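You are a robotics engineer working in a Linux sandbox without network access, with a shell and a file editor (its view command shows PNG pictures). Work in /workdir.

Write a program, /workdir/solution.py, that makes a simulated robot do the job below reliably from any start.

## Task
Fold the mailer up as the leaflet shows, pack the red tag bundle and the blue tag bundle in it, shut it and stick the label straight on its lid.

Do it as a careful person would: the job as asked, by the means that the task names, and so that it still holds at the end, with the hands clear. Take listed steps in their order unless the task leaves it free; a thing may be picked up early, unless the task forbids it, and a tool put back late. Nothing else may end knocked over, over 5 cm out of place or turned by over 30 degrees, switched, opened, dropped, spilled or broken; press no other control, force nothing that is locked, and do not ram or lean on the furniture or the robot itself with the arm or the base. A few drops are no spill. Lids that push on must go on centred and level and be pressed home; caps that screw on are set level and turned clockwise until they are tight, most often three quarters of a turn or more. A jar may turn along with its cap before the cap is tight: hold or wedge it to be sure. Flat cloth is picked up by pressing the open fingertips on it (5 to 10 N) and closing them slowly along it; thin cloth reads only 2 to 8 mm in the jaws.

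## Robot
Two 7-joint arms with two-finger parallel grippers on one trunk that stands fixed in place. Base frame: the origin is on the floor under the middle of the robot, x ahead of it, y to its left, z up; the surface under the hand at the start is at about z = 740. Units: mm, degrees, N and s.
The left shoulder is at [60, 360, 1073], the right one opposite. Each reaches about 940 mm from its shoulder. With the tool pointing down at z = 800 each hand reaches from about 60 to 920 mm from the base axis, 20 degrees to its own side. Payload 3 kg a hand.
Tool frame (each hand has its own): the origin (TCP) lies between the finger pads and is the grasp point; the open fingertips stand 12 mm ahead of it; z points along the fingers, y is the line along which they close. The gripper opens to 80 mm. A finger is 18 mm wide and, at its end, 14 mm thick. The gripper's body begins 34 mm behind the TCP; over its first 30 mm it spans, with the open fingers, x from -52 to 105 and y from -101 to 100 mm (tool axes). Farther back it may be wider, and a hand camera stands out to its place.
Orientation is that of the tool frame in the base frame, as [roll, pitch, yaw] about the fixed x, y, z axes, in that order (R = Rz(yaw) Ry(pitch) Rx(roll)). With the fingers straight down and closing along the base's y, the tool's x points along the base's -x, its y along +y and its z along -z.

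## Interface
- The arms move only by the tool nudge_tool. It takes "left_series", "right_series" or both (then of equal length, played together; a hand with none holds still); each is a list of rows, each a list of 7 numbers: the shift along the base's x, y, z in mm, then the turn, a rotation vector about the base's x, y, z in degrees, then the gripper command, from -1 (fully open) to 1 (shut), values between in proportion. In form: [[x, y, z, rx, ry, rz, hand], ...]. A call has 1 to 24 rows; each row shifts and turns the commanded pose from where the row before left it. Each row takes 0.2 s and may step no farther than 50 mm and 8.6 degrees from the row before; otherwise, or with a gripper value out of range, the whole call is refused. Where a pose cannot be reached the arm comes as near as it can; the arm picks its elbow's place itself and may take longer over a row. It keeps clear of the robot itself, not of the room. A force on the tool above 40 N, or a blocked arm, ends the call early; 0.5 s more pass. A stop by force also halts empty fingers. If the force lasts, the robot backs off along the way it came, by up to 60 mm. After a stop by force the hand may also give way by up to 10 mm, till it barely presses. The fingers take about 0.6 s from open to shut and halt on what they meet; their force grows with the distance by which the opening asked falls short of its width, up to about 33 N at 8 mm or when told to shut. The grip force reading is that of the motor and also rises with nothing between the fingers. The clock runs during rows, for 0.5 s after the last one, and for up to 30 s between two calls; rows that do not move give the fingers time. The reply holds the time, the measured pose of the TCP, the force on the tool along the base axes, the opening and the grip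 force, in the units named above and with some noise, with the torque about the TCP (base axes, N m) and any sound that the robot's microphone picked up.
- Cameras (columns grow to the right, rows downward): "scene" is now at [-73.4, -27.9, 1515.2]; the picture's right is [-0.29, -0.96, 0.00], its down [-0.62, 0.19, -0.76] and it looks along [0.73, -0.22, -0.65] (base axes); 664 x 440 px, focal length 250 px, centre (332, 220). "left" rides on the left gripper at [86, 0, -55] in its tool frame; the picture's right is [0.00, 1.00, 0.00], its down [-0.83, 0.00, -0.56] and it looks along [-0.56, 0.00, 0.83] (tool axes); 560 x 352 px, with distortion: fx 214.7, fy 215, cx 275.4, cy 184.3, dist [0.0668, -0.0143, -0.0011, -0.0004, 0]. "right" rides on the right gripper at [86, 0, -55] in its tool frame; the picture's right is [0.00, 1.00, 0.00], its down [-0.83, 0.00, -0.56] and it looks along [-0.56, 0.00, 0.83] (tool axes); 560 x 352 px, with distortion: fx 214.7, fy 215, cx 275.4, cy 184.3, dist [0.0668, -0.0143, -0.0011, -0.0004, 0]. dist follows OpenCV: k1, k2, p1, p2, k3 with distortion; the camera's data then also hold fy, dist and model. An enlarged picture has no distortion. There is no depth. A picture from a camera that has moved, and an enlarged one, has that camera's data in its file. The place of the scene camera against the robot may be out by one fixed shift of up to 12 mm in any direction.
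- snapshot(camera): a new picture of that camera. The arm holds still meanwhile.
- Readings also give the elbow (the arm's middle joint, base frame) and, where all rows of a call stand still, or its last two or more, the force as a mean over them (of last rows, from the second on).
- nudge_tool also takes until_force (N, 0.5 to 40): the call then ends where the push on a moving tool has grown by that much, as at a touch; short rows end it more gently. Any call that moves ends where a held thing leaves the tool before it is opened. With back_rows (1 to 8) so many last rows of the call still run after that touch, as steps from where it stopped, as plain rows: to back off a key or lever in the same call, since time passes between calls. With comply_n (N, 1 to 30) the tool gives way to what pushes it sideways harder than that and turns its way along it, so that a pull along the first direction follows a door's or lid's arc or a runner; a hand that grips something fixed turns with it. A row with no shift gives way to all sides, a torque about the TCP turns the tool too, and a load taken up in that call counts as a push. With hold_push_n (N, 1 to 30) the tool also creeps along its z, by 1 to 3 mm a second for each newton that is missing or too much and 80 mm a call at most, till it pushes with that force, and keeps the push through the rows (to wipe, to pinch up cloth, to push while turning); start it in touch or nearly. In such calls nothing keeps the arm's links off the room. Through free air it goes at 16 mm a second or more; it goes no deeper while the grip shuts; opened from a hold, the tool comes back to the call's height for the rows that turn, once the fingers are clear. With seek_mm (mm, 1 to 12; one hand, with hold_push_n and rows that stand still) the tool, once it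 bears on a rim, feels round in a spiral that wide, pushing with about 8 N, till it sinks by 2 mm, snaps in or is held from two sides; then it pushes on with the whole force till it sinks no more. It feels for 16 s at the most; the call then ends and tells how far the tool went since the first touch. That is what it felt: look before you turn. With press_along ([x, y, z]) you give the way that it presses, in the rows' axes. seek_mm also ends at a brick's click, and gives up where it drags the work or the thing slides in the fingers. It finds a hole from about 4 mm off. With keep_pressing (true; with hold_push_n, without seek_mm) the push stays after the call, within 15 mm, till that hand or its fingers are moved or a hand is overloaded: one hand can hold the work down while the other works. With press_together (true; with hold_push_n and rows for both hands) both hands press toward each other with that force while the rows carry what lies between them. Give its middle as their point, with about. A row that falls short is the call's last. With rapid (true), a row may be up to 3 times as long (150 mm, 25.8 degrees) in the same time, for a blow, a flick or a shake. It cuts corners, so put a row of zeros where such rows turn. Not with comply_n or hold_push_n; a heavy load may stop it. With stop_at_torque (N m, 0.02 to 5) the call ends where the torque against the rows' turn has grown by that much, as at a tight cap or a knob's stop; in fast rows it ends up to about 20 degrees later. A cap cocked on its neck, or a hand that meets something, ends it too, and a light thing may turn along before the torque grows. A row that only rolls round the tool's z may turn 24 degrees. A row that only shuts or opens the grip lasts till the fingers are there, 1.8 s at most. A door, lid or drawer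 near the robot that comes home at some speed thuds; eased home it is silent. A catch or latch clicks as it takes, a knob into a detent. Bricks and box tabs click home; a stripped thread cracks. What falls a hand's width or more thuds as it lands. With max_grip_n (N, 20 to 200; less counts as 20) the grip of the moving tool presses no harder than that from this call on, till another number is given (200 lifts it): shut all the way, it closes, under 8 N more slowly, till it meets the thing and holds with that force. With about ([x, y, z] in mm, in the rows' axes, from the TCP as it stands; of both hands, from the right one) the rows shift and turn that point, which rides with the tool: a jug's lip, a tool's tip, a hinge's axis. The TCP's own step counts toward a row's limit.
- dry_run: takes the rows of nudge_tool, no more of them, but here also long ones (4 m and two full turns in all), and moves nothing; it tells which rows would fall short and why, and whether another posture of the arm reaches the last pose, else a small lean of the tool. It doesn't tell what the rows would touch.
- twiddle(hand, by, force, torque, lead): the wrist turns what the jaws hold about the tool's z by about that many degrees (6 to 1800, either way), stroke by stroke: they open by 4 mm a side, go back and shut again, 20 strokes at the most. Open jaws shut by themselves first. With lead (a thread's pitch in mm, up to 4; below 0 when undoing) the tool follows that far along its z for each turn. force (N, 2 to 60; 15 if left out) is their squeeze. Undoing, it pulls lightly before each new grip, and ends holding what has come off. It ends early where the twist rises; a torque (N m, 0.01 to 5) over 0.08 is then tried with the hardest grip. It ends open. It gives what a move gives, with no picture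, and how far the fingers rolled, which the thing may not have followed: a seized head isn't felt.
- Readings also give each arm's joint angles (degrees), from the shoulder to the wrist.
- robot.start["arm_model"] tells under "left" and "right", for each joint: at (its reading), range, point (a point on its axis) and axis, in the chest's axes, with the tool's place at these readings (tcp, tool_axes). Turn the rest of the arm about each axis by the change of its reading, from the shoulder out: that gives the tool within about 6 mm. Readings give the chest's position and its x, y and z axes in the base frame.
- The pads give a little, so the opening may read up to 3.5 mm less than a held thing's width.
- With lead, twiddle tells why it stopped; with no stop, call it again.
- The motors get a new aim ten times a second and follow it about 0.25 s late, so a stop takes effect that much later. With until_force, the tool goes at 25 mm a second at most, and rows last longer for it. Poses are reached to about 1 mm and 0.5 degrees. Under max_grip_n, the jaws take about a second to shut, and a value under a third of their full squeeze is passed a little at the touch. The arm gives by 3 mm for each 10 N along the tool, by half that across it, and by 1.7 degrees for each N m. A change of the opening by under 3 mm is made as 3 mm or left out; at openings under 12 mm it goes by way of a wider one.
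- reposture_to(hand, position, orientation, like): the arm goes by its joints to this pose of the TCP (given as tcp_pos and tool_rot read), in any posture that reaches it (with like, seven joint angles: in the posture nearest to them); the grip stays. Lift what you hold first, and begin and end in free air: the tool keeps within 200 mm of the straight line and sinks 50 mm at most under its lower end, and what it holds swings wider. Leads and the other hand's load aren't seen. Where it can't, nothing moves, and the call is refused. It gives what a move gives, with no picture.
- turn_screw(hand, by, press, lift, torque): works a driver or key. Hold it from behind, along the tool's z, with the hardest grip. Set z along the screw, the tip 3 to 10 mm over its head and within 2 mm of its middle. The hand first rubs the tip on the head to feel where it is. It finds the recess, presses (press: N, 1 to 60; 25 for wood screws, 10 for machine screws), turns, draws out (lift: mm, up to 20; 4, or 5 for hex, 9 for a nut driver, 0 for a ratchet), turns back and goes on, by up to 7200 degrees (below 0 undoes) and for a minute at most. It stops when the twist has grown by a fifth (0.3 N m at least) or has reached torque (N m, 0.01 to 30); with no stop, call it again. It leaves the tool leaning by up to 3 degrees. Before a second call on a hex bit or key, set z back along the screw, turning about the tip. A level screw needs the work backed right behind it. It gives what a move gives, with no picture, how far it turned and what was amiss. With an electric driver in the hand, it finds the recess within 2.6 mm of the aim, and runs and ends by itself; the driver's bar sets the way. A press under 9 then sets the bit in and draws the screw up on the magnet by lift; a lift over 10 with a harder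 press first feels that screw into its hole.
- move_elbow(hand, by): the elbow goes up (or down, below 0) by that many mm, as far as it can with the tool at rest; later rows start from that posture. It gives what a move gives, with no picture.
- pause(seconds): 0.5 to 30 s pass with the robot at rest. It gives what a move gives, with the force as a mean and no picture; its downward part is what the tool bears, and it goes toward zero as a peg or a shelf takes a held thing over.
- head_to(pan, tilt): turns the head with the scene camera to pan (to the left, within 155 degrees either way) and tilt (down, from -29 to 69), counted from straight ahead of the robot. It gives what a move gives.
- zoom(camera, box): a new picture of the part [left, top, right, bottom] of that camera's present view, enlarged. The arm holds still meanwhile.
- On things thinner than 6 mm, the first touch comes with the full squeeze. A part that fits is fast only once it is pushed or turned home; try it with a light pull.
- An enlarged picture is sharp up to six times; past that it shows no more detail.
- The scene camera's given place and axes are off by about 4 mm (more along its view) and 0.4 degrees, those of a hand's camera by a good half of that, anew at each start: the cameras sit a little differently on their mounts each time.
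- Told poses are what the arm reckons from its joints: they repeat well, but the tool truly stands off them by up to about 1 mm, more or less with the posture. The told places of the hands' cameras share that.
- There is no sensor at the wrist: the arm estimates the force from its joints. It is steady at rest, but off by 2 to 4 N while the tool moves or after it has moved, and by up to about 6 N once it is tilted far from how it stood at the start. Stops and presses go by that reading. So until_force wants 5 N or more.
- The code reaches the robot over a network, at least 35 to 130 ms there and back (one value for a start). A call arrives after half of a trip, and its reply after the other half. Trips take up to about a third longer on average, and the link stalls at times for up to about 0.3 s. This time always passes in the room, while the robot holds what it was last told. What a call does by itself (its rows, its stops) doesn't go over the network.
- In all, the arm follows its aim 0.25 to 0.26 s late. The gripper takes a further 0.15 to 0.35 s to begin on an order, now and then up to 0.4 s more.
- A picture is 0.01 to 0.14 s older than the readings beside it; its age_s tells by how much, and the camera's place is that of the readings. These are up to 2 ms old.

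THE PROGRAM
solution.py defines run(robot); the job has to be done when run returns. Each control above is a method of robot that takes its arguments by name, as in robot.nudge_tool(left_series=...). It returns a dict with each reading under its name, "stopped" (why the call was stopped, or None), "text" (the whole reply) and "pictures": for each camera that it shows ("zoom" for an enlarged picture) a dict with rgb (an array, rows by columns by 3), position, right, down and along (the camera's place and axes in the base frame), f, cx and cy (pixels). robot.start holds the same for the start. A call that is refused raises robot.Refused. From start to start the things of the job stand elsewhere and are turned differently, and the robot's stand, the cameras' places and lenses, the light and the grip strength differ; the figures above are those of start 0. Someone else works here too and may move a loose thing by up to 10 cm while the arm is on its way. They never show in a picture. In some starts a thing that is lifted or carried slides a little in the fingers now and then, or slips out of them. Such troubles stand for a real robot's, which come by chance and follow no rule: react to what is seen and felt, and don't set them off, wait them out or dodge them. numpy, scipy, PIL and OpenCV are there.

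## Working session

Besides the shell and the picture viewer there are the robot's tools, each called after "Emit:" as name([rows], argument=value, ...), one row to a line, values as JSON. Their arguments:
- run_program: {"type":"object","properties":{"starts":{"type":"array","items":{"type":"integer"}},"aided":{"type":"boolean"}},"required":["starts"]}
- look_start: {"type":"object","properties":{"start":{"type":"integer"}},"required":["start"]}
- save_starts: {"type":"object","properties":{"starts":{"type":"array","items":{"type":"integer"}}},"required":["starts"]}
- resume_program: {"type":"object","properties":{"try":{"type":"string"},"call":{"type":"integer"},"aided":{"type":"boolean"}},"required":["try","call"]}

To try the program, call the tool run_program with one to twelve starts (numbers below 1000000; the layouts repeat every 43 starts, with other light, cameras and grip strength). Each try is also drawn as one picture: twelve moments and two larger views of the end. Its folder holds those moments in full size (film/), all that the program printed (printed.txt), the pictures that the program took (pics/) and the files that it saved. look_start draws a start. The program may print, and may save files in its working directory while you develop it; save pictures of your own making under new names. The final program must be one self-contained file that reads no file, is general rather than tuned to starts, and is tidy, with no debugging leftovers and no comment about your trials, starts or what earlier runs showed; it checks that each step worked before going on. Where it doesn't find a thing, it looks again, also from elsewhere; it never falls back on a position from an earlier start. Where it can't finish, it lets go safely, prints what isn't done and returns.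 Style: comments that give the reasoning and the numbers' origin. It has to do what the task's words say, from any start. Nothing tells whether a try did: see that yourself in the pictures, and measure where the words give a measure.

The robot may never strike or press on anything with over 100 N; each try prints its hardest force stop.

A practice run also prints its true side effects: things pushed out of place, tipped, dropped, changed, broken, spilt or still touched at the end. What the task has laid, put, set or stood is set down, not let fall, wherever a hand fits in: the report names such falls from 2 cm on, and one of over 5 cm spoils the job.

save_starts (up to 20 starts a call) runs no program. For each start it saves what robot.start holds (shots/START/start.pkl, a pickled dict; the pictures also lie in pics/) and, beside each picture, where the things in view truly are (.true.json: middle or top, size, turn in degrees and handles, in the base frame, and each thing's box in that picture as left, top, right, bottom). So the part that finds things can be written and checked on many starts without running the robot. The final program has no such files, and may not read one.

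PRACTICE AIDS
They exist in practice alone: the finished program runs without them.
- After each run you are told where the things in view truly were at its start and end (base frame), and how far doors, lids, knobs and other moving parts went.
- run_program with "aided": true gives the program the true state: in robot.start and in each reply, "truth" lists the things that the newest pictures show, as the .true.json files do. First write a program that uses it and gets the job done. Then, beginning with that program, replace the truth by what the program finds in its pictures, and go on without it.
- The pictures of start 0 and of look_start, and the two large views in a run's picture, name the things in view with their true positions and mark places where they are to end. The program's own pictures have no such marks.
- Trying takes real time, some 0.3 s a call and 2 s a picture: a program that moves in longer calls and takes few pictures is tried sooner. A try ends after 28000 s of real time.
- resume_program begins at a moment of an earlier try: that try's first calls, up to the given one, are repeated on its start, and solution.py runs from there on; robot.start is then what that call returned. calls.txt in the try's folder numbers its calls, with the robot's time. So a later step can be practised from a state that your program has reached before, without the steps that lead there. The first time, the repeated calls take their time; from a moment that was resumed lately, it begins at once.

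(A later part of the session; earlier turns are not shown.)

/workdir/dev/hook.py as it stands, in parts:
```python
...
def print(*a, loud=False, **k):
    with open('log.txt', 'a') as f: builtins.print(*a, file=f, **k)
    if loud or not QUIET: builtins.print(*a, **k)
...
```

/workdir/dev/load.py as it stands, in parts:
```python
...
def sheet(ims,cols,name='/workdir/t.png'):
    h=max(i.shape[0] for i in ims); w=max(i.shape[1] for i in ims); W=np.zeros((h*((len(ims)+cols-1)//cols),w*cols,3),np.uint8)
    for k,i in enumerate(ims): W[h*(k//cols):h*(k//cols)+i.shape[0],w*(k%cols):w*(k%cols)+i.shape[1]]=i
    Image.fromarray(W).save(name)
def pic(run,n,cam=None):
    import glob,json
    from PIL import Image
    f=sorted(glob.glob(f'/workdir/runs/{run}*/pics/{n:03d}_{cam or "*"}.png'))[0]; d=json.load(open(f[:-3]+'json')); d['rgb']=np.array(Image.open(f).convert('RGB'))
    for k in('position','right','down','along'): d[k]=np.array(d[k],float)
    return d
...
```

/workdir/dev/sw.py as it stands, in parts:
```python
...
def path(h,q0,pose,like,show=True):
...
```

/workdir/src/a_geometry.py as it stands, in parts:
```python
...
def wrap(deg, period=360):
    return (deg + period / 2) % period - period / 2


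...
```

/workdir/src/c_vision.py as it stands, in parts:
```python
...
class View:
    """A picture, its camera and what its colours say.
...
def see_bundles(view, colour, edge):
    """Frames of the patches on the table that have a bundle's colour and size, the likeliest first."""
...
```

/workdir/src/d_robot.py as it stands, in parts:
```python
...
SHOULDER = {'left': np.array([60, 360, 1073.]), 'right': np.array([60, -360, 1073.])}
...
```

```bash
cd /workdir; cat runs/231_start532/calls.txt | tr '\n' ';'; echo; ls runs/231_start532/pics | grep png | tr '\n' ' '; echo; cat runs/231_start535/calls.txt | tr '\n' ';'; echo;  ls runs/231_start535/pics | grep png | tr '\n' ' '; echo; tail -62 runs/231_start528/calls.txt | tr '\n' ';'; echo; ls runs/231_start528/pics | grep png | tail -24 | tr '\n' ' '; cat dev/hook.py; cat dev/mont.py
```

```text
1 2.0 s reposture_to;2 3.4 s reposture_to;3 4.7 s head_to;4 4.8 s snapshot;5 4.9 s zoom;6 9.1 s reposture_to;7 12.1 s nudge_tool;8 12.2 s snapshot;9 14.7 s reposture_to;10 19.1 s nudge_tool;11 19.2 s snapshot;12 20.7 s nudge_tool;13 20.8 s snapshot;14 22.6 s nudge_tool;15 25.4 s nudge_tool;16 31.0 s nudge_tool;17 32.4 s nudge_tool;18 34.2 s nudge_tool;19 36.0 s nudge_tool;20 37.2 s nudge_tool;21 42.3 s nudge_tool;22 42.4 s snapshot;23 47.0 s nudge_tool;24 50.6 s nudge_tool;25 52.6 s nudge_tool;
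000_left.png 000_right.png 000_scene.png 004_scene.png 005_zoom.png 009_left.png 013_left.png 015_left.png 028_left.png 
1 2.3 s reposture_to;2 3.9 s reposture_to;3 5.1 s head_to;4 5.1 s snapshot;5 5.2 s zoom;6 10.1 s reposture_to;7 13.1 s nudge_tool;8 13.2 s snapshot;9 15.6 s reposture_to;10 18.3 s nudge_tool;11 18.4 s snapshot;12 19.8 s nudge_tool;13 19.9 s snapshot;14 21.7 s nudge_tool;15 24.0 s nudge_tool;16 28.9 s nudge_tool;17 31.5 s nudge_tool;18 33.2 s nudge_tool;19 34.4 s nudge_tool;20 38.9 s nudge_tool;21 39.0 s snapshot;22 42.6 s nudge_tool;23 46.2 s nudge_tool;24 48.1 s nudge_tool;
000_left.png 000_right.png 000_scene.png 005_scene.png 006_zoom.png 010_left.png 014_left.png 016_left.png 027_left.png 
237 497.1 s nudge_tool;238 497.1 s snapshot;239 499.1 s nudge_tool;240 500.8 s reposture_to;241 501.9 s nudge_tool;242 503.9 s nudge_tool;243 507.6 s nudge_tool;244 510.1 s pause;245 513.8 s nudge_tool;246 515.1 s nudge_tool;247 519.0 s reposture_to;248 521.9 s reposture_to;249 525.0 s nudge_tool;250 525.0 s snapshot;251 526.2 s nudge_tool;252 526.3 s snapshot;253 528.0 s nudge_tool;254 530.4 s nudge_tool;255 532.2 s nudge_tool;256 534.2 s nudge_tool;257 537.1 s nudge_tool;258 537.1 s snapshot;259 542.1 s nudge_tool;260 544.0 s nudge_tool;261 545.2 s nudge_tool;262 545.2 s snapshot;263 548.1 s reposture_to;264 549.4 s reposture_to;265 552.1 s reposture_to;266 552.2 s zoom;267 555.2 s nudge_tool;268 555.2 s snapshot;269 556.2 s nudge_tool;270 556.2 s snapshot;271 557.4 s nudge_tool;272 557.5 s snapshot;273 558.6 s nudge_tool;274 558.7 s snapshot;275 560.1 s nudge_tool;276 560.1 s snapshot;277 561.6 s nudge_tool;278 561.6 s snapshot;279 563.0 s nudge_tool;280 563.0 s snapshot;281 564.2 s nudge_tool;282 564.2 s snapshot;283 565.5 s nudge_tool;284 565.5 s snapshot;285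 566.6 s nudge_tool;286 566.7 s snapshot;287 568.1 s nudge_tool;288 568.1 s snapshot;289 569.5 s nudge_tool;290 569.5 s snapshot;291 570.9 s nudge_tool;292 571.0 s snapshot;293 572.1 s nudge_tool;294 572.2 s snapshot;295 573.4 s nudge_tool;296 573.4 s snapshot;297 577.1 s nudge_tool;298 579.1 s nudge_tool;
261_left.png 264_right.png 276_right.png 281_right.png 294_left.png 296_left.png 302_right.png 306_left.png 311_zoom.png 313_left.png 315_left.png 317_left.png 319_left.png 321_left.png 323_left.png 325_left.png 327_left.png 329_left.png 331_left.png 333_left.png 335_left.png 337_left.png 339_left.png 341_left.png 

# ---- development hook
from PIL import Image
import pickle, sys
np.set_printoptions(precision=1, suppress=True, linewidth=160)
VERBOSE = 1
Frame.__str__ = lambda self: f'({self.x:.1f}, {self.y:.1f}) turned {wrap(self.yaw):.1f}'
Arms.force = lambda self, hand: np.array(self.reply[hand + '_wrist_force'])
import builtins
QUIET = True
def print(*a, loud=False, **k):
    with open('log.txt', 'a') as f: builtins.print(*a, file=f, **k)
    if loud or not QUIET: builtins.print(*a, **k)
def _short(n): return ''.join(w[0] for w in n.split()[1:]).upper()
def _abbr(n): return ''.join(w[0] for w in n.split()).upper()
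class Spy:
    def __init__(s, r): s.r = r; s.T = {}; s.fresh = {}; s.start = r.start; s.Refused = r.Refused; s.n = 0; s.pic = None; s.npic = 0; s.elb = (0, 0)
    def __getattr__(s, name):
        def f(**k):
            try: r = getattr(s.r, name)(**k); s.n += 1
            except s.Refused as e: print('   refused', s.n, str(e)[:260]); raise
            if 'right_elbow' in r: s.elb = min(s.elb, (round(r['right_elbow'][1]), s.n))
            if name in ('snapshot', 'zoom'):
                s.fresh = {x['name']: x for x in r.get('truth', [])}; s.T.update(s.fresh); s.npic += 1
            odd = [l for l in r['text'].split('\n') if any(w in l for w in ('stopped in', 'heard', 'out of reach', 'short'))]
            if odd and VERBOSE:
                odd = ' / '.join(odd).replace('the force on the tool ', 'F ').replace('the commanded pose is now the measured one', '').replace('stopped in ', '')
                print('   !%d' % s.n, odd[:330], *([np.round(r['right_elbow'])] if 'blocked' in odd else []), loud=not any(w in odd for w in ('click, click', 'left the tool', 'as much as was asked')))
            return r
        return f
def _err(f, t): return '%.1f,%.1f,%.1f' % (*(f.axes.T @ (np.array([*t['centre'][:2], TABLE]) - f.origin))[:2], wrap(t['yaw'] - f.yaw, 180))
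def _folds(spy): return ' '.join('%s=%.0f' % (_short(n), x['now']) for n, x in sorted(spy.fresh.items()) if abs(x.get('now', 0)) > 2.5 and n.startswith('mailer'))
def instrument(job, spy):
    def wrapm(n):
        f = getattr(job, n)
        def w(*a, **k):
            r = f(*a, **k); t = spy.T.get('mailer'); tag = '%d %s%s' % (spy.n, n, ' ' + a[0][0] if a and isinstance(a[0], str) else '')
            if n == 'survey':
                print(tag, 'edge %.0f leaf %.0f' % (job.edge, job.leaflet), *[k[0] + ':' + _err(fr, spy.T[k]) for k, fr in (('mailer', job.box), ('label', job.label), ('red tag bundle', job.bundles['red']), ('blue tag bundle', job.bundles['blue'])) if k in spy.T])
            elif n == 'measure':
                print(' ', tag, 'err', t and _err(job.box, t), 'n%d b%.2f' % (r.support, r.bare), ' '.join('%s~%.0f' % (_abbr(k), job.folds[k.replace('_', ' ')]) for k in [x.replace('_', ' ') for x in k]), '|', _folds(spy))
            elif n == 'find_label': print(' ', tag, _err(job.label, spy.T['label']))
            elif n == 'sight_label': print(' ', tag, r.frame, 'n%d' % r.support, np.round(job.arms.reply['right_joint angles']), np.round(job.arms.reply['right_elbow'])); Image.fromarray(draw_fit(r)).save('p_sight.png')
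            elif n == 'unmoved': print(' ', tag, r)
            elif n == 'follow_blank': print(' ', tag, job.box, 'd%.0f' % r, t and _err(job.box, t))
            elif n == 'calibrate': print(tag, t and _err(job.box, t), *job.arms.mounts.values())
            elif n == 'take_bundle': t = spy.T.get(a[0] + ' tag bundle'); print(' ', tag, t and _err(job.bundles[a[0]], t), 'w%.1f' % job.arms.opening('left'))
            else: print(tag, *(['q', np.round(job.arms.reply['right_joint angles'])] if n in ('crease_tuck', 'take_label') else [job.folds['lid']] if n == 'shut' else [(job.arms.pose(OTHER[a[0]]).place - holder(job.box, OTHER[a[0]]).place) @ job.box.axes] if n in ('ears', 'raise_side') else []), *(['elbow', spy.elb] if spy.elb[0] < -430 else [])); spy.elb = (0, 0)
            pickle.dump({k: v for k, v in job.__dict__.items() if k in ('edge', 'leaflet', 'folds')} | dict(model=job.arms.model, box=(job.box.x, job.box.y, job.box.yaw), label=(job.label.x, job.label.y, job.label.yaw), bundles={c: (b.x, b.y, b.yaw) for c, b in job.bundles.items()}, mounts={k: v.tolist() for k, v in job.arms.mounts.items()}, aim={h: (p.place.tolist(), p.axes.tolist(), p.opening) for h, p in job.arms.aim.items()}), open('state_%03d_%s.pkl' % (spy.n, n), 'wb'))
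            return r
        w.step = n; setattr(job, n, w)
    for n in 'survey take_bundle park_bundles follow_blank calibrate measure hook_front get_hold front_wall take_lid crease_front back_wall renew_hold lift_flap ears raise_side roll_side lock_side change_sides wing wings bring_to_edge crease_tuck pack fill anchor put_back set_wings unmoved carry_box take_tuck shut find_label take_label sight_label bring_label stick_label smooth_label'.split(): wrapm(n)
    go = job.arms.go
    def g(hand, way, **k):
        if k.get('until_force') == 35: wallpeek(job, hand, 'TAB %s %.1f' % (hand[0], way[0].opening))
        go(hand, way, **k)
    job.arms.go = g
def draw_fit(r):
    v = r.views[0]; im = v.data['rgb'].copy()
    for u in v.project(LABEL.place(LABEL.border, r.frame, r.folds)): cv2.circle(im, tuple(np.round(u).astype(int).tolist()), 0, (255, 0, 255), -1)
    return im
def restore(job, st):
    job.edge, job.leaflet, job.folds = st['edge'], st['leaflet'], st['folds']
    job.arms.model = st.get('model') or job.arms.model
    job.box, job.label = Frame(*st['box']), Frame(*st['label']); job.bundles = {c: Frame(*b) for c, b in st['bundles'].items()}
    job.arms.mounts = {k: np.array(v) for k, v in st['mounts'].items()}
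    job.arms.aim = {h: Pose(p, np.array(a), o) for h, (p, a, o) in st['aim'].items()}
def run(robot):
    spy = Spy(robot); job = Job(spy); instrument(job, spy)
    try: MAIN(job)
    except Trouble as e:
        import traceback
        print('TROUBLE', spy.n, e, [(f.name, f.lineno) for f in traceback.extract_tb(e.__traceback__) if f.name not in ('w', 'run', 'MAIN', 'go', 'move')], loud=True)
        for h in HANDS: print(h, job.box and job.box.to_own(job.arms.pose(h).place), job.arms.force(h), job.arms.opening(h), np.round(job.arms.reply[h + '_joint angles']), loud=True)
        for c in ('scene', 'left', 'right'): Image.fromarray(spy.snapshot(camera=c)['pictures'][c]['rgb']).save('p_end_%s.png' % c); print(_folds(spy))
def MAIN(job):
    for _, f, *a in job.plan(): f(*a)
    summary(job)
def summary(job):
    spy = job.arms.robot; Image.fromarray(job.arms.look('right').data['rgb']).save('p_final.png'); T = spy.T; lid = T['mailer lid']; b = Frame(*lid['centre'][:2], job.box.yaw)
    print('END lid', lid['now'], 'label', _err(b, T['label']), T['label']['foot_top_z'], loud=True)
def peek(job, name=None, cams=('right',), r=200, hs='lr'):
    a = job.arms; spy = a.robot; o = []
    for h in HANDS:
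        if h[0] in hs: o.append('%s %s e%s F%s w%.1f' % (h[0], job.box.to_own(a.pose(h).place), (a.pose(h).place - a.aim[h].place) @ job.box.axes, a.force(h) @ job.box.axes, a.opening(h)))
    F = {}
    for c in cams:
        if c == 'scene':
            if job.whole_view is None: job.whole_view = a.look('scene')
            v = a.zoom(job.whole_view, job.box(0, 0, 60), r)
        else: v = a.look(c)
        F.update(spy.fresh)
        if name: Image.fromarray(v.data['rgb']).save('p_%s_%s.png' % (name, c[0]))
    spy.fresh = F; t = F.get('mailer')
    print('  >', name, *o, '\n      ', _folds(spy), t and '@%s t%.0f' % (_err(job.box, t), t['tilt']))
def trace(job, cams=('right',), hs='r', only=None):
    f = job.arms.move; n = [0]
    def w(*a, **k):
        try: f(*a, **k)
        finally:
            n[0] += 1
            if only is None or n[0] in only: peek(job, 't%02d' % n[0], cams, hs=hs)
    job.arms.move = w
def go_on(job, first, last=None):
    plan = job.plan(); names = [(' '.join([getattr(f, 'step', f.__name__), *[x for x in a if isinstance(x, str)]])) for _, f, *a in plan]
    for _, f, *a in plan[names.index(first):last and names.index(last) + 1]: f(*a)
def trace_all(job, cams=('left', 'right'), hs='lr'):
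    n = [0]
    for name in ('move', 'swing_to'):
        def w(*a, f=getattr(job.arms, name), name=name, **k):
            try: f(*a, **k)
            finally:
                n[0] += 1; peek(job, 't%02d%s' % (n[0], name[0]), cams, hs=hs)
        setattr(job.arms, name, w)
def wallpeek(job, hand, tag):
    a = job.arms; spy = a.robot; a.look(hand); T = spy.fresh; g = lambda n: T['mailer %s %s' % (hand, n)]['now']
    try: o, t, i = g('outer wall'), g('wall top'), g('inner wall'); x = 88.3 + 57 * cos(o) + 6.7 * cos(o + t) + 57 * cos(o + t + i); s = 'O%.1f T%.1f I%.1f tab%.1f' % (o, t, i, x) + ''.join(' %s%.1f' % (n[7], T[n]['now']) for n in ('mailer back wall', 'mailer front wall', 'mailer lid') if n in T)
    except KeyError: s = '?'
    p = job.box.to_own(a.pose(hand).place); print(' ', tag, 'z%.1f e%.1f' % (p[2], (a.pose(hand).place - a.aim[hand].place)[2]), 'F', a.force(hand) @ job.box.axes, 'w%.1f' % a.opening(hand), s)
def upto_home(job, hand):
    class Stop(Exception): pass
    f = job.arms.move; n = [0]
    def w(*a, **k):
        f(*a, **k); n[0] += 1
        if n[0] == 5: raise Stop
    job.arms.move = w
    try: job.roll_side(hand)
    except Stop: job.arms.move = f
    s = SIDE[hand]; section = Section(job.box(WIDTH * s, -8), job.box.way(-s, 0), job.box.way(0, -1))
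    return lambda z, roll, opening: section.pose(-HALF_CARD, z, roll, opening, -4.75, -34)
def lab(job, tag, save=True):
    a=job.arms; v=a.look('right'); t=a.robot.fresh.get('label'); p=a.pose('right')
    print('  L',tag,job.box.to_own(p.place),'F',a.force('right')@job.box.axes,'w%.1f'%a.opening('right'),*(t and (job.box.to_own(np.array(t['centre'])),round(t['yaw']-job.box.yaw,1),t.get('tilt'),t['foot_top_z']) or ()))
    if save: Image.fromarray(v.data['rgb']).save('p_%s.png'%tag)
def trace_label(job, first=0):
    f = job.arms.move; n = [0]
    def w(*a, **k):
        f(*a, **k); n[0] += 1
        if n[0] >= first: lab(job, 't%02d' % n[0])
    job.arms.move = w
def displace(job, x, y, yaw, tell=False):
    arms, start, goal = job.arms, job.box, Frame(x, y, yaw); keep = arms.aim['right']
    g = lambda box, opening=0, height=44: wall_grip(box, 'right', opening, height, -36)
    Arms.move(arms, right=[g(start, 30, 230), g(start, 30, 90), g(start, 30)] + [g(start)] * 4)
    Arms.move(arms, right=[g(start.toward(goal, t)) for t in steps(0, 1, .1)])
    Arms.move(arms, right=[g(goal, 30)] * 3 + [g(goal, 30, 230), keep])
    if tell: job.box = goal
def folds_line(job, tag, keys=('RLW', 'LLW', 'L', 'TF')):
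    a = job.arms; spy = a.robot
    if job.whole_view is None: job.whole_view = a.look('scene')
    F = {}
    for c in ('right', 'left'): a.look(c); F.update(spy.fresh)
    a.zoom(job.whole_view, job.box(0, 0, 60), 200); F.update(spy.fresh); spy.fresh = F; t = F.get('mailer')
    print('  >', tag, job.box.to_own(a.pose('left').place), *[x for x in _folds(spy).split() if x.split('=')[0] in keys], t and '@' + _err(job.box, t))
def trace_folds(job):
    f = job.arms.move; n = [0]
    def w(*a, **k):
        try: f(*a, **k)
        finally: n[0] += 1; folds_line(job, n[0])
    job.arms.move = w
def trace_rows(job, n=3):
    arms = job.arms; f = arms.call
    def w(control, **k):
        if control != 'nudge_tool': return f(control, **k)
        keys = [x for x in k if x.endswith('_series')]
        for i in range(0, len(k[keys[0]]), n):
            r = f(control, **{**k, **{x: k[x][i:i + n] for x in keys}})
            print(' R', arms.robot.n, i, *['%s %s F%s' % (h[0], job.box.to_own(arms.pose(h).place).round(), (arms.force(h) @ job.box.axes).round()) for h in HANDS])
            if r['stopped']: break
        return r
    arms.call = w
def trace_elbow(job, hand='right'):
    f = job.arms.call
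    def w(control, **k):
        r = f(control, **k)
        h = hand if hand != 'any' else k.get('hand') or ('left' if 'left_series' in k else 'right')
        if control != 'pause': print('  E', h[0], job.arms.robot.n, control[:5], np.round(r[h + '_elbow']), np.round(r[h + '_joint angles']), np.round(r[h + '_tcp_pos']))
        return r
    job.arms.call = w
def tip_test(job, hand='right', degs=(0, 1, 2, 4, 6.5)):
    arms, box, s, other = job.arms, job.box, SIDE[hand], OTHER[hand]; held = arms.aim[other]; spy = arms.robot
    for deg in degs:
        arms.go(other, [held.raised(.5).turned(box(-211 * s, 0), box.way(0, -s), deg)] * 2); r = arms.reply; arms.look(hand); T = spy.fresh
        print(deg, 'g%.1f w%.1f' % (r[other + '_gripper_force'], r[other + '_gripper_width']), 'F', arms.force(other) @ box.axes, 'T', (np.array(r[other + '_torque']) @ box.axes * 100).round(), box.to_own(np.array(T['mailer']['centre'])), box.to_own(np.array(T['mailer %s inner wall' % hand]['centre'])))
def trace_wall(job, hand, first=4):
    f = job.arms.move; n = [0]
    def w(*a, **k):
        try: f(*a, **k)
        finally:
            n[0] += 1
            if n[0] >= first: wallpeek(job, hand, n[0])
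    job.arms.move = w
def trace_label_rows(job, n=3):
    arms = job.arms; f = arms.call; c = [0]
    def w(control, **k):
        if control != 'nudge_tool' or 'right_series' not in k: return f(control, **k)
        for i in range(0, len(k['right_series']), n):
            r = f(control, **{**k, 'right_series': k['right_series'][i:i + n]}); c[0] += 1
            lab(job, 'r%02d' % c[0])
            if r['stopped']: break
        return r
    arms.call = w
def trace_take(job, n=2):
    arms = job.arms; f = arms.call; c = [0]; T0 = {}
    def w(control, **k):
        if control != 'nudge_tool' or 'right_series' not in k: return f(control, **k)
        for i in range(0, len(k['right_series']), n):
            r = f(control, **{**k, 'right_series': k['right_series'][i:i + n]}); c[0] += 1
            v = arms.look('right'); t = arms.robot.fresh.get('label'); p = arms.pose('right'); L = job.label
            print('  T', c[0], L.to_own(p.place), 'F', arms.force('right') @ L.axes, 'w%.1f' % arms.opening('right'), *(t and (L.to_own(np.array(t['centre'])), round(t['yaw'] - L.yaw), t.get('tilt'), t['foot_top_z'], t.get('size')) or ()))
            Image.fromarray(v.data['rgb']).save('p_k%02d.png' % c[0])
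            if r['stopped']: break
        return r
    arms.call = w
def lab_now(job, tag):
    arms = job.arms; v = arms.look('right'); t = arms.robot.fresh.get('label'); p = arms.pose('right'); L = job.label
    print('  T', tag, L.to_own(p.place), 'F', arms.force('right') @ L.axes, 'w%.1f' % arms.opening('right'), *(t and (L.to_own(np.array(t['centre'])), round(t['yaw'] - L.yaw), t.get('tilt'), t['foot_top_z'], t.get('size')) or ()), np.round(arms.reply['right_joint angles']), np.round(arms.reply['right_elbow']), loud=True)
    Image.fromarray(v.data['rgb']).save('p_%s.png' % tag)
def lay_back(job, dy, dx=0, dyaw=0):
    global LID_TOP
    keep, LID_TOP = LID_TOP, FEEDER_HEIGHT; f = job.bring_label
    job.bring_label = lambda: (Frame(*job.label(dx, dy)[:2], job.label.yaw + dyaw), 35, LABEL_PITCH, 0)
    job.stick_label(); LID_TOP = keep; job.bring_label = f
def trace_q(job):
    f = job.arms.move
    def w(*a, **k):
        try: f(*a, **k)
        finally:
            if job.arms.aim['right'].place[2] < TABLE + 16: print('Q', *[np.round(job.arms.reply[h + '_joint angles']).astype(int).tolist() for h in HANDS], loud=True)
    job.arms.move = w
import sys,glob,os
from PIL import Image,ImageDraw
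# mont.py run cols scale names...
run=sorted(glob.glob(f'/workdir/runs/{sys.argv[1]}*'))[-1]; cols=int(sys.argv[2]); sc=float(sys.argv[3])
names=sys.argv[4:]
fs=[]
for n in names: fs+=sorted(glob.glob(f'{run}/p_{n}.png'))
ims=[Image.open(f) for f in fs]
w=int(max(i.width for i in ims)*sc); h=int(max(i.height for i in ims)*sc)
W=Image.new('RGB',(w*cols,h*((len(ims)+cols-1)//cols)))
for k,(i,f) in enumerate(zip(ims,fs)):
    i=i.resize((int(i.width*sc),int(i.height*sc)),Image.LANCZOS); ImageDraw.Draw(i).text((4,2),os.path.basename(f)[2:-4],fill=(255,255,0)); W.paste(i,(w*(k%cols),h*(k//cols)))
W.save('/workdir/t.png')
```

View /workdir/runs/231_start528/film.png

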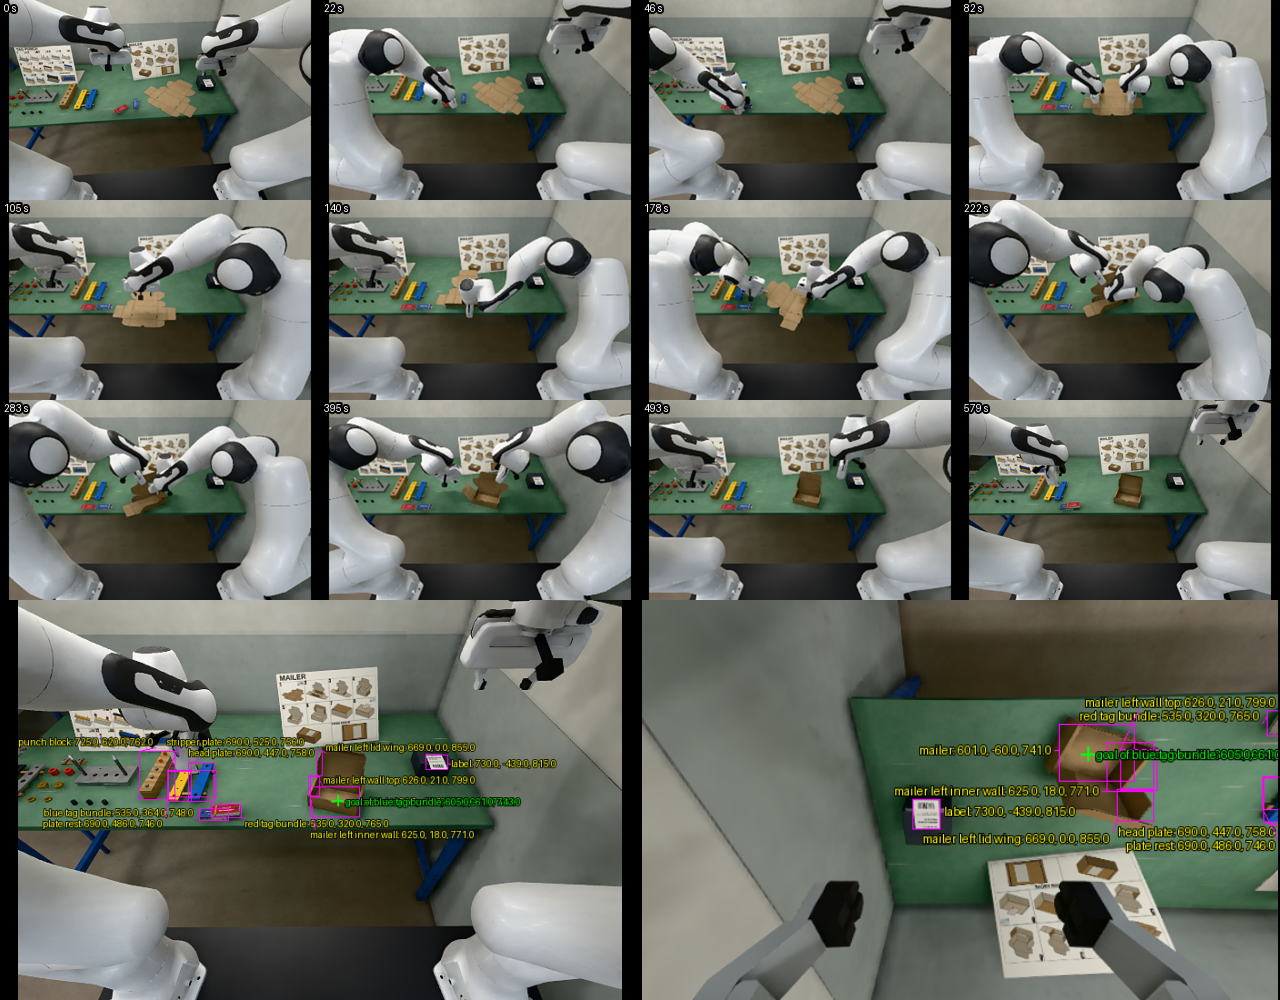

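```bash
cd /workdir; grep -n "def see_bundles" -A62 src/c_vision.py; grep -n "BUNDLE" src/b_card.py src/c_vision.py | head; cat > /tmp/w.py <<'E'
import sys; sys.path.insert(0,'/workdir/dev')
from load import *
V=lambda r,n: View(pic(r,n),np.zeros(6),[])
for r,z,h,edge in (('231_start532',5,28,335),('231_start535',6,27,385)):
    for n in (z,h):
        b=see_bundles(V(r,n),'blue',edge)[0]; be=np.degrees(np.arctan2(*(b.origin-SHOULDER['left'])[1::-1]))
        print(r,n,round(b.x),round(b.y),round(b.yaw,1),'camera heading',round(be+140+wrap(b.yaw-be-140,180)))
for n in (296,306,311,313,315,317,319,321,323,325,327,329,331):
    v=V('231_start528',n); print(n,v.data['position'].round(),[[(round(b.x),round(b.y),round(b.yaw)) for b in see_bundles(v,c,485)] for c in('red','blue')])
sheet([pic('231_start528',n)['rgb'] for n in (296,306,313,315)],2)
E
python3 /tmp/w.py
```

```text
240:def see_bundles(view, colour, edge):
241-    """Frames of the patches on the table that have a bundle's colour and size, the likeliest first."""
242-    mask = getattr(view, colour) & (view.value > 45)      # the feeder's dark sides are bluish
243-    colours = lambda v: (mask, ~mask, v.rgb[..., 0 if colour == 'red' else 2] - v.rgb[..., 1])
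244-    found = [(abs(length - 92) + abs(width - 39), frame)
245-             for frame, length, width in patches(view.from_above(mask, BUNDLE_HEIGHT) > .5)
246-             if 60 < length < 112 and 25 < width < 56 and frame.x > edge - 20]
247-    return [Fit([view], BUNDLE, frame, {'z': BUNDLE_HEIGHT}, None, colours, (12, 6, 3)).frame
248-            for _, frame in sorted(found, key=lambda f: f[0])]
249-
250-
251-def see_packed(view, colour, box):
252-    """That colour's middle x and foremost y in the box; None unless it covers a third of a bundle's top."""
253-    grid = np.array([(x, y, BUNDLE_HEIGHT) for x in np.arange(-78, 79, CELL) for y in np.arange(-51, 52, CELL)])
254-    shows = view.sample(getattr(view, colour), view.project(box.to_base(grid))) > .5
255-    return (grid[shows, 0].mean(), np.percentile(grid[shows, 1], 2)) if shows.sum() * CELL ** 2 > 1200 else None
256-
257-
258-def fit_label(view, frame, z):
259-    return Fit([view], LABEL, frame, {'z': z}, None,
260-               lambda v: (v.paper, ~v.paper, v.rgb.min(2)), (12, 8, 4, 2))
261-
262-
263-def see_label(view, edge):
264-    """Frame of the label, with its free end toward -y; or None. It is the white oblong on a near-black block."""
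265-    value, paper, other = (view.from_above(image, FEEDER_HEIGHT) for image in (view.value, view.paper, ~view.green))
266-    paper = cv2.morphologyEx(paper, cv2.MORPH_CLOSE, np.ones((5, 5), np.uint8))     # closes over print
267-    paper *= (MAP[..., 0] > edge) & (MAP[..., 1] < 0)       # on the table, and on the right hand's side
268-    around = MAP[:71, :71] - MAP[35, 35]
269-    mean = lambda image, part: cv2.filter2D(image.astype(np.float32), -1, part / part.sum())
270-    best, most = None, .57      # the label scores about 0.7, other white things beside dark ones up to 0.5
271-    for yaw in range(-150, -29, 4):     # the feeder faces whoever works here
272-        x, y, _ = np.moveaxis(around @ Frame(0, 0, yaw).axes, -1, 0)
273-        face = (abs(x) < 28) & (abs(y) < 40)
274-        # The block's top shows beside the label's fixed half and beyond that end.
275-        parts = [(abs(x - 43) < 10) & (abs(y - 42) < 42), (abs(x + 43) < 10) & (abs(y - 42) < 42),
276-                 (abs(x) < 53) & (abs(y - 66) < 19)]
277-        light = mean(value, face) + 1
278-        score = mean(paper, face) * np.min([mean(other, part) * (1 - mean(value, part) / light) for part in parts], 0)
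279-        if score.max() > most:
280-            best, most = Frame(*MAP.reshape(-1, 3)[score.argmax(), :2], yaw), score.max()
281-    return best and fit_label(view, best, FEEDER_HEIGHT).frame
282-
283-
284-def see_blank(view, edge):
285-    """Fit of the flat blank, wherever it lies on the table; or None."""
286-    # The floor is as brown as the card, so what lies before the edge counts neither for nor against a place.
287-    rim = [(edge, y) for y in np.linspace(-900, 900, 25)] + [(1500, 900), (1500, -900)]
288-    top = view.cover([np.array([(x, y, TABLE) for x, y in rim])])
289-    score = view.card * top - view.table.astype(float)
290-    frame, share = search(view, score, MAILER, {}, Frame(edge + 190, -50, 0), 380, 180)
291-    fit = Fit([view], MAILER, frame)
292-    return fit if share > .4 and fit.support > 120 and fit.bare < .04 else None
293-
294-
src/b_card.py:95:BUNDLE = Shape([oblong(-46, 46, -19.5, 19.5)], (0,), level_pose)    # the top tag
src/b_card.py:97:BUNDLE_HEIGHT = 17.0
src/c_vision.py:245:             for frame, length, width in patches(view.from_above(mask, BUNDLE_HEIGHT) > .5)
src/c_vision.py:247:    return [Fit([view], BUNDLE, frame, {'z': BUNDLE_HEIGHT}, None, colours, (12, 6, 3)).frame
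src/c_vision.py:253:    grid = np.array([(x, y, BUNDLE_HEIGHT) for x in np.arange(-78, 79, CELL) for y in np.arange(-51, 52, CELL)])
231_start532 5 461 114 18.7 camera heading 19
231_start532 28 464 122 18.9 camera heading 199
231_start535 6 692 114 28.1 camera heading 208
231_start535 27 694 106 28.5 camera heading 29
296 [531. 602. 850.] [[(531, 489, 90)], [(532, 378, 91)]]
306 [ 520.  -38. 1051.] [[], []]
311 [ -76.   -0. 1503.] [[(557, 330, 96)], []]
313 [543. 444. 930.] [[(533, 311, 96)], []]
315 [521. 424. 929.] [[(536, 314, 96)], []]
317 [526. 426. 850.] [[], []]
319 [524. 426. 930.] [[(535, 313, 96)], [(648, 447, 0)]]
321 [524. 426. 849.] [[], []]
323 [524. 425. 931.] [[(535, 313, 96)], [(648, 447, 0)]]
325 [522. 426. 850.] [[], []]
327 [523. 426. 929.] [[(535, 313, 96)], [(646, 447, 0)]]
329 [524. 426. 850.] [[], []]
331 [523. 425. 931.] [[(535, 313, 96)], [(648, 447, 0)]]
```

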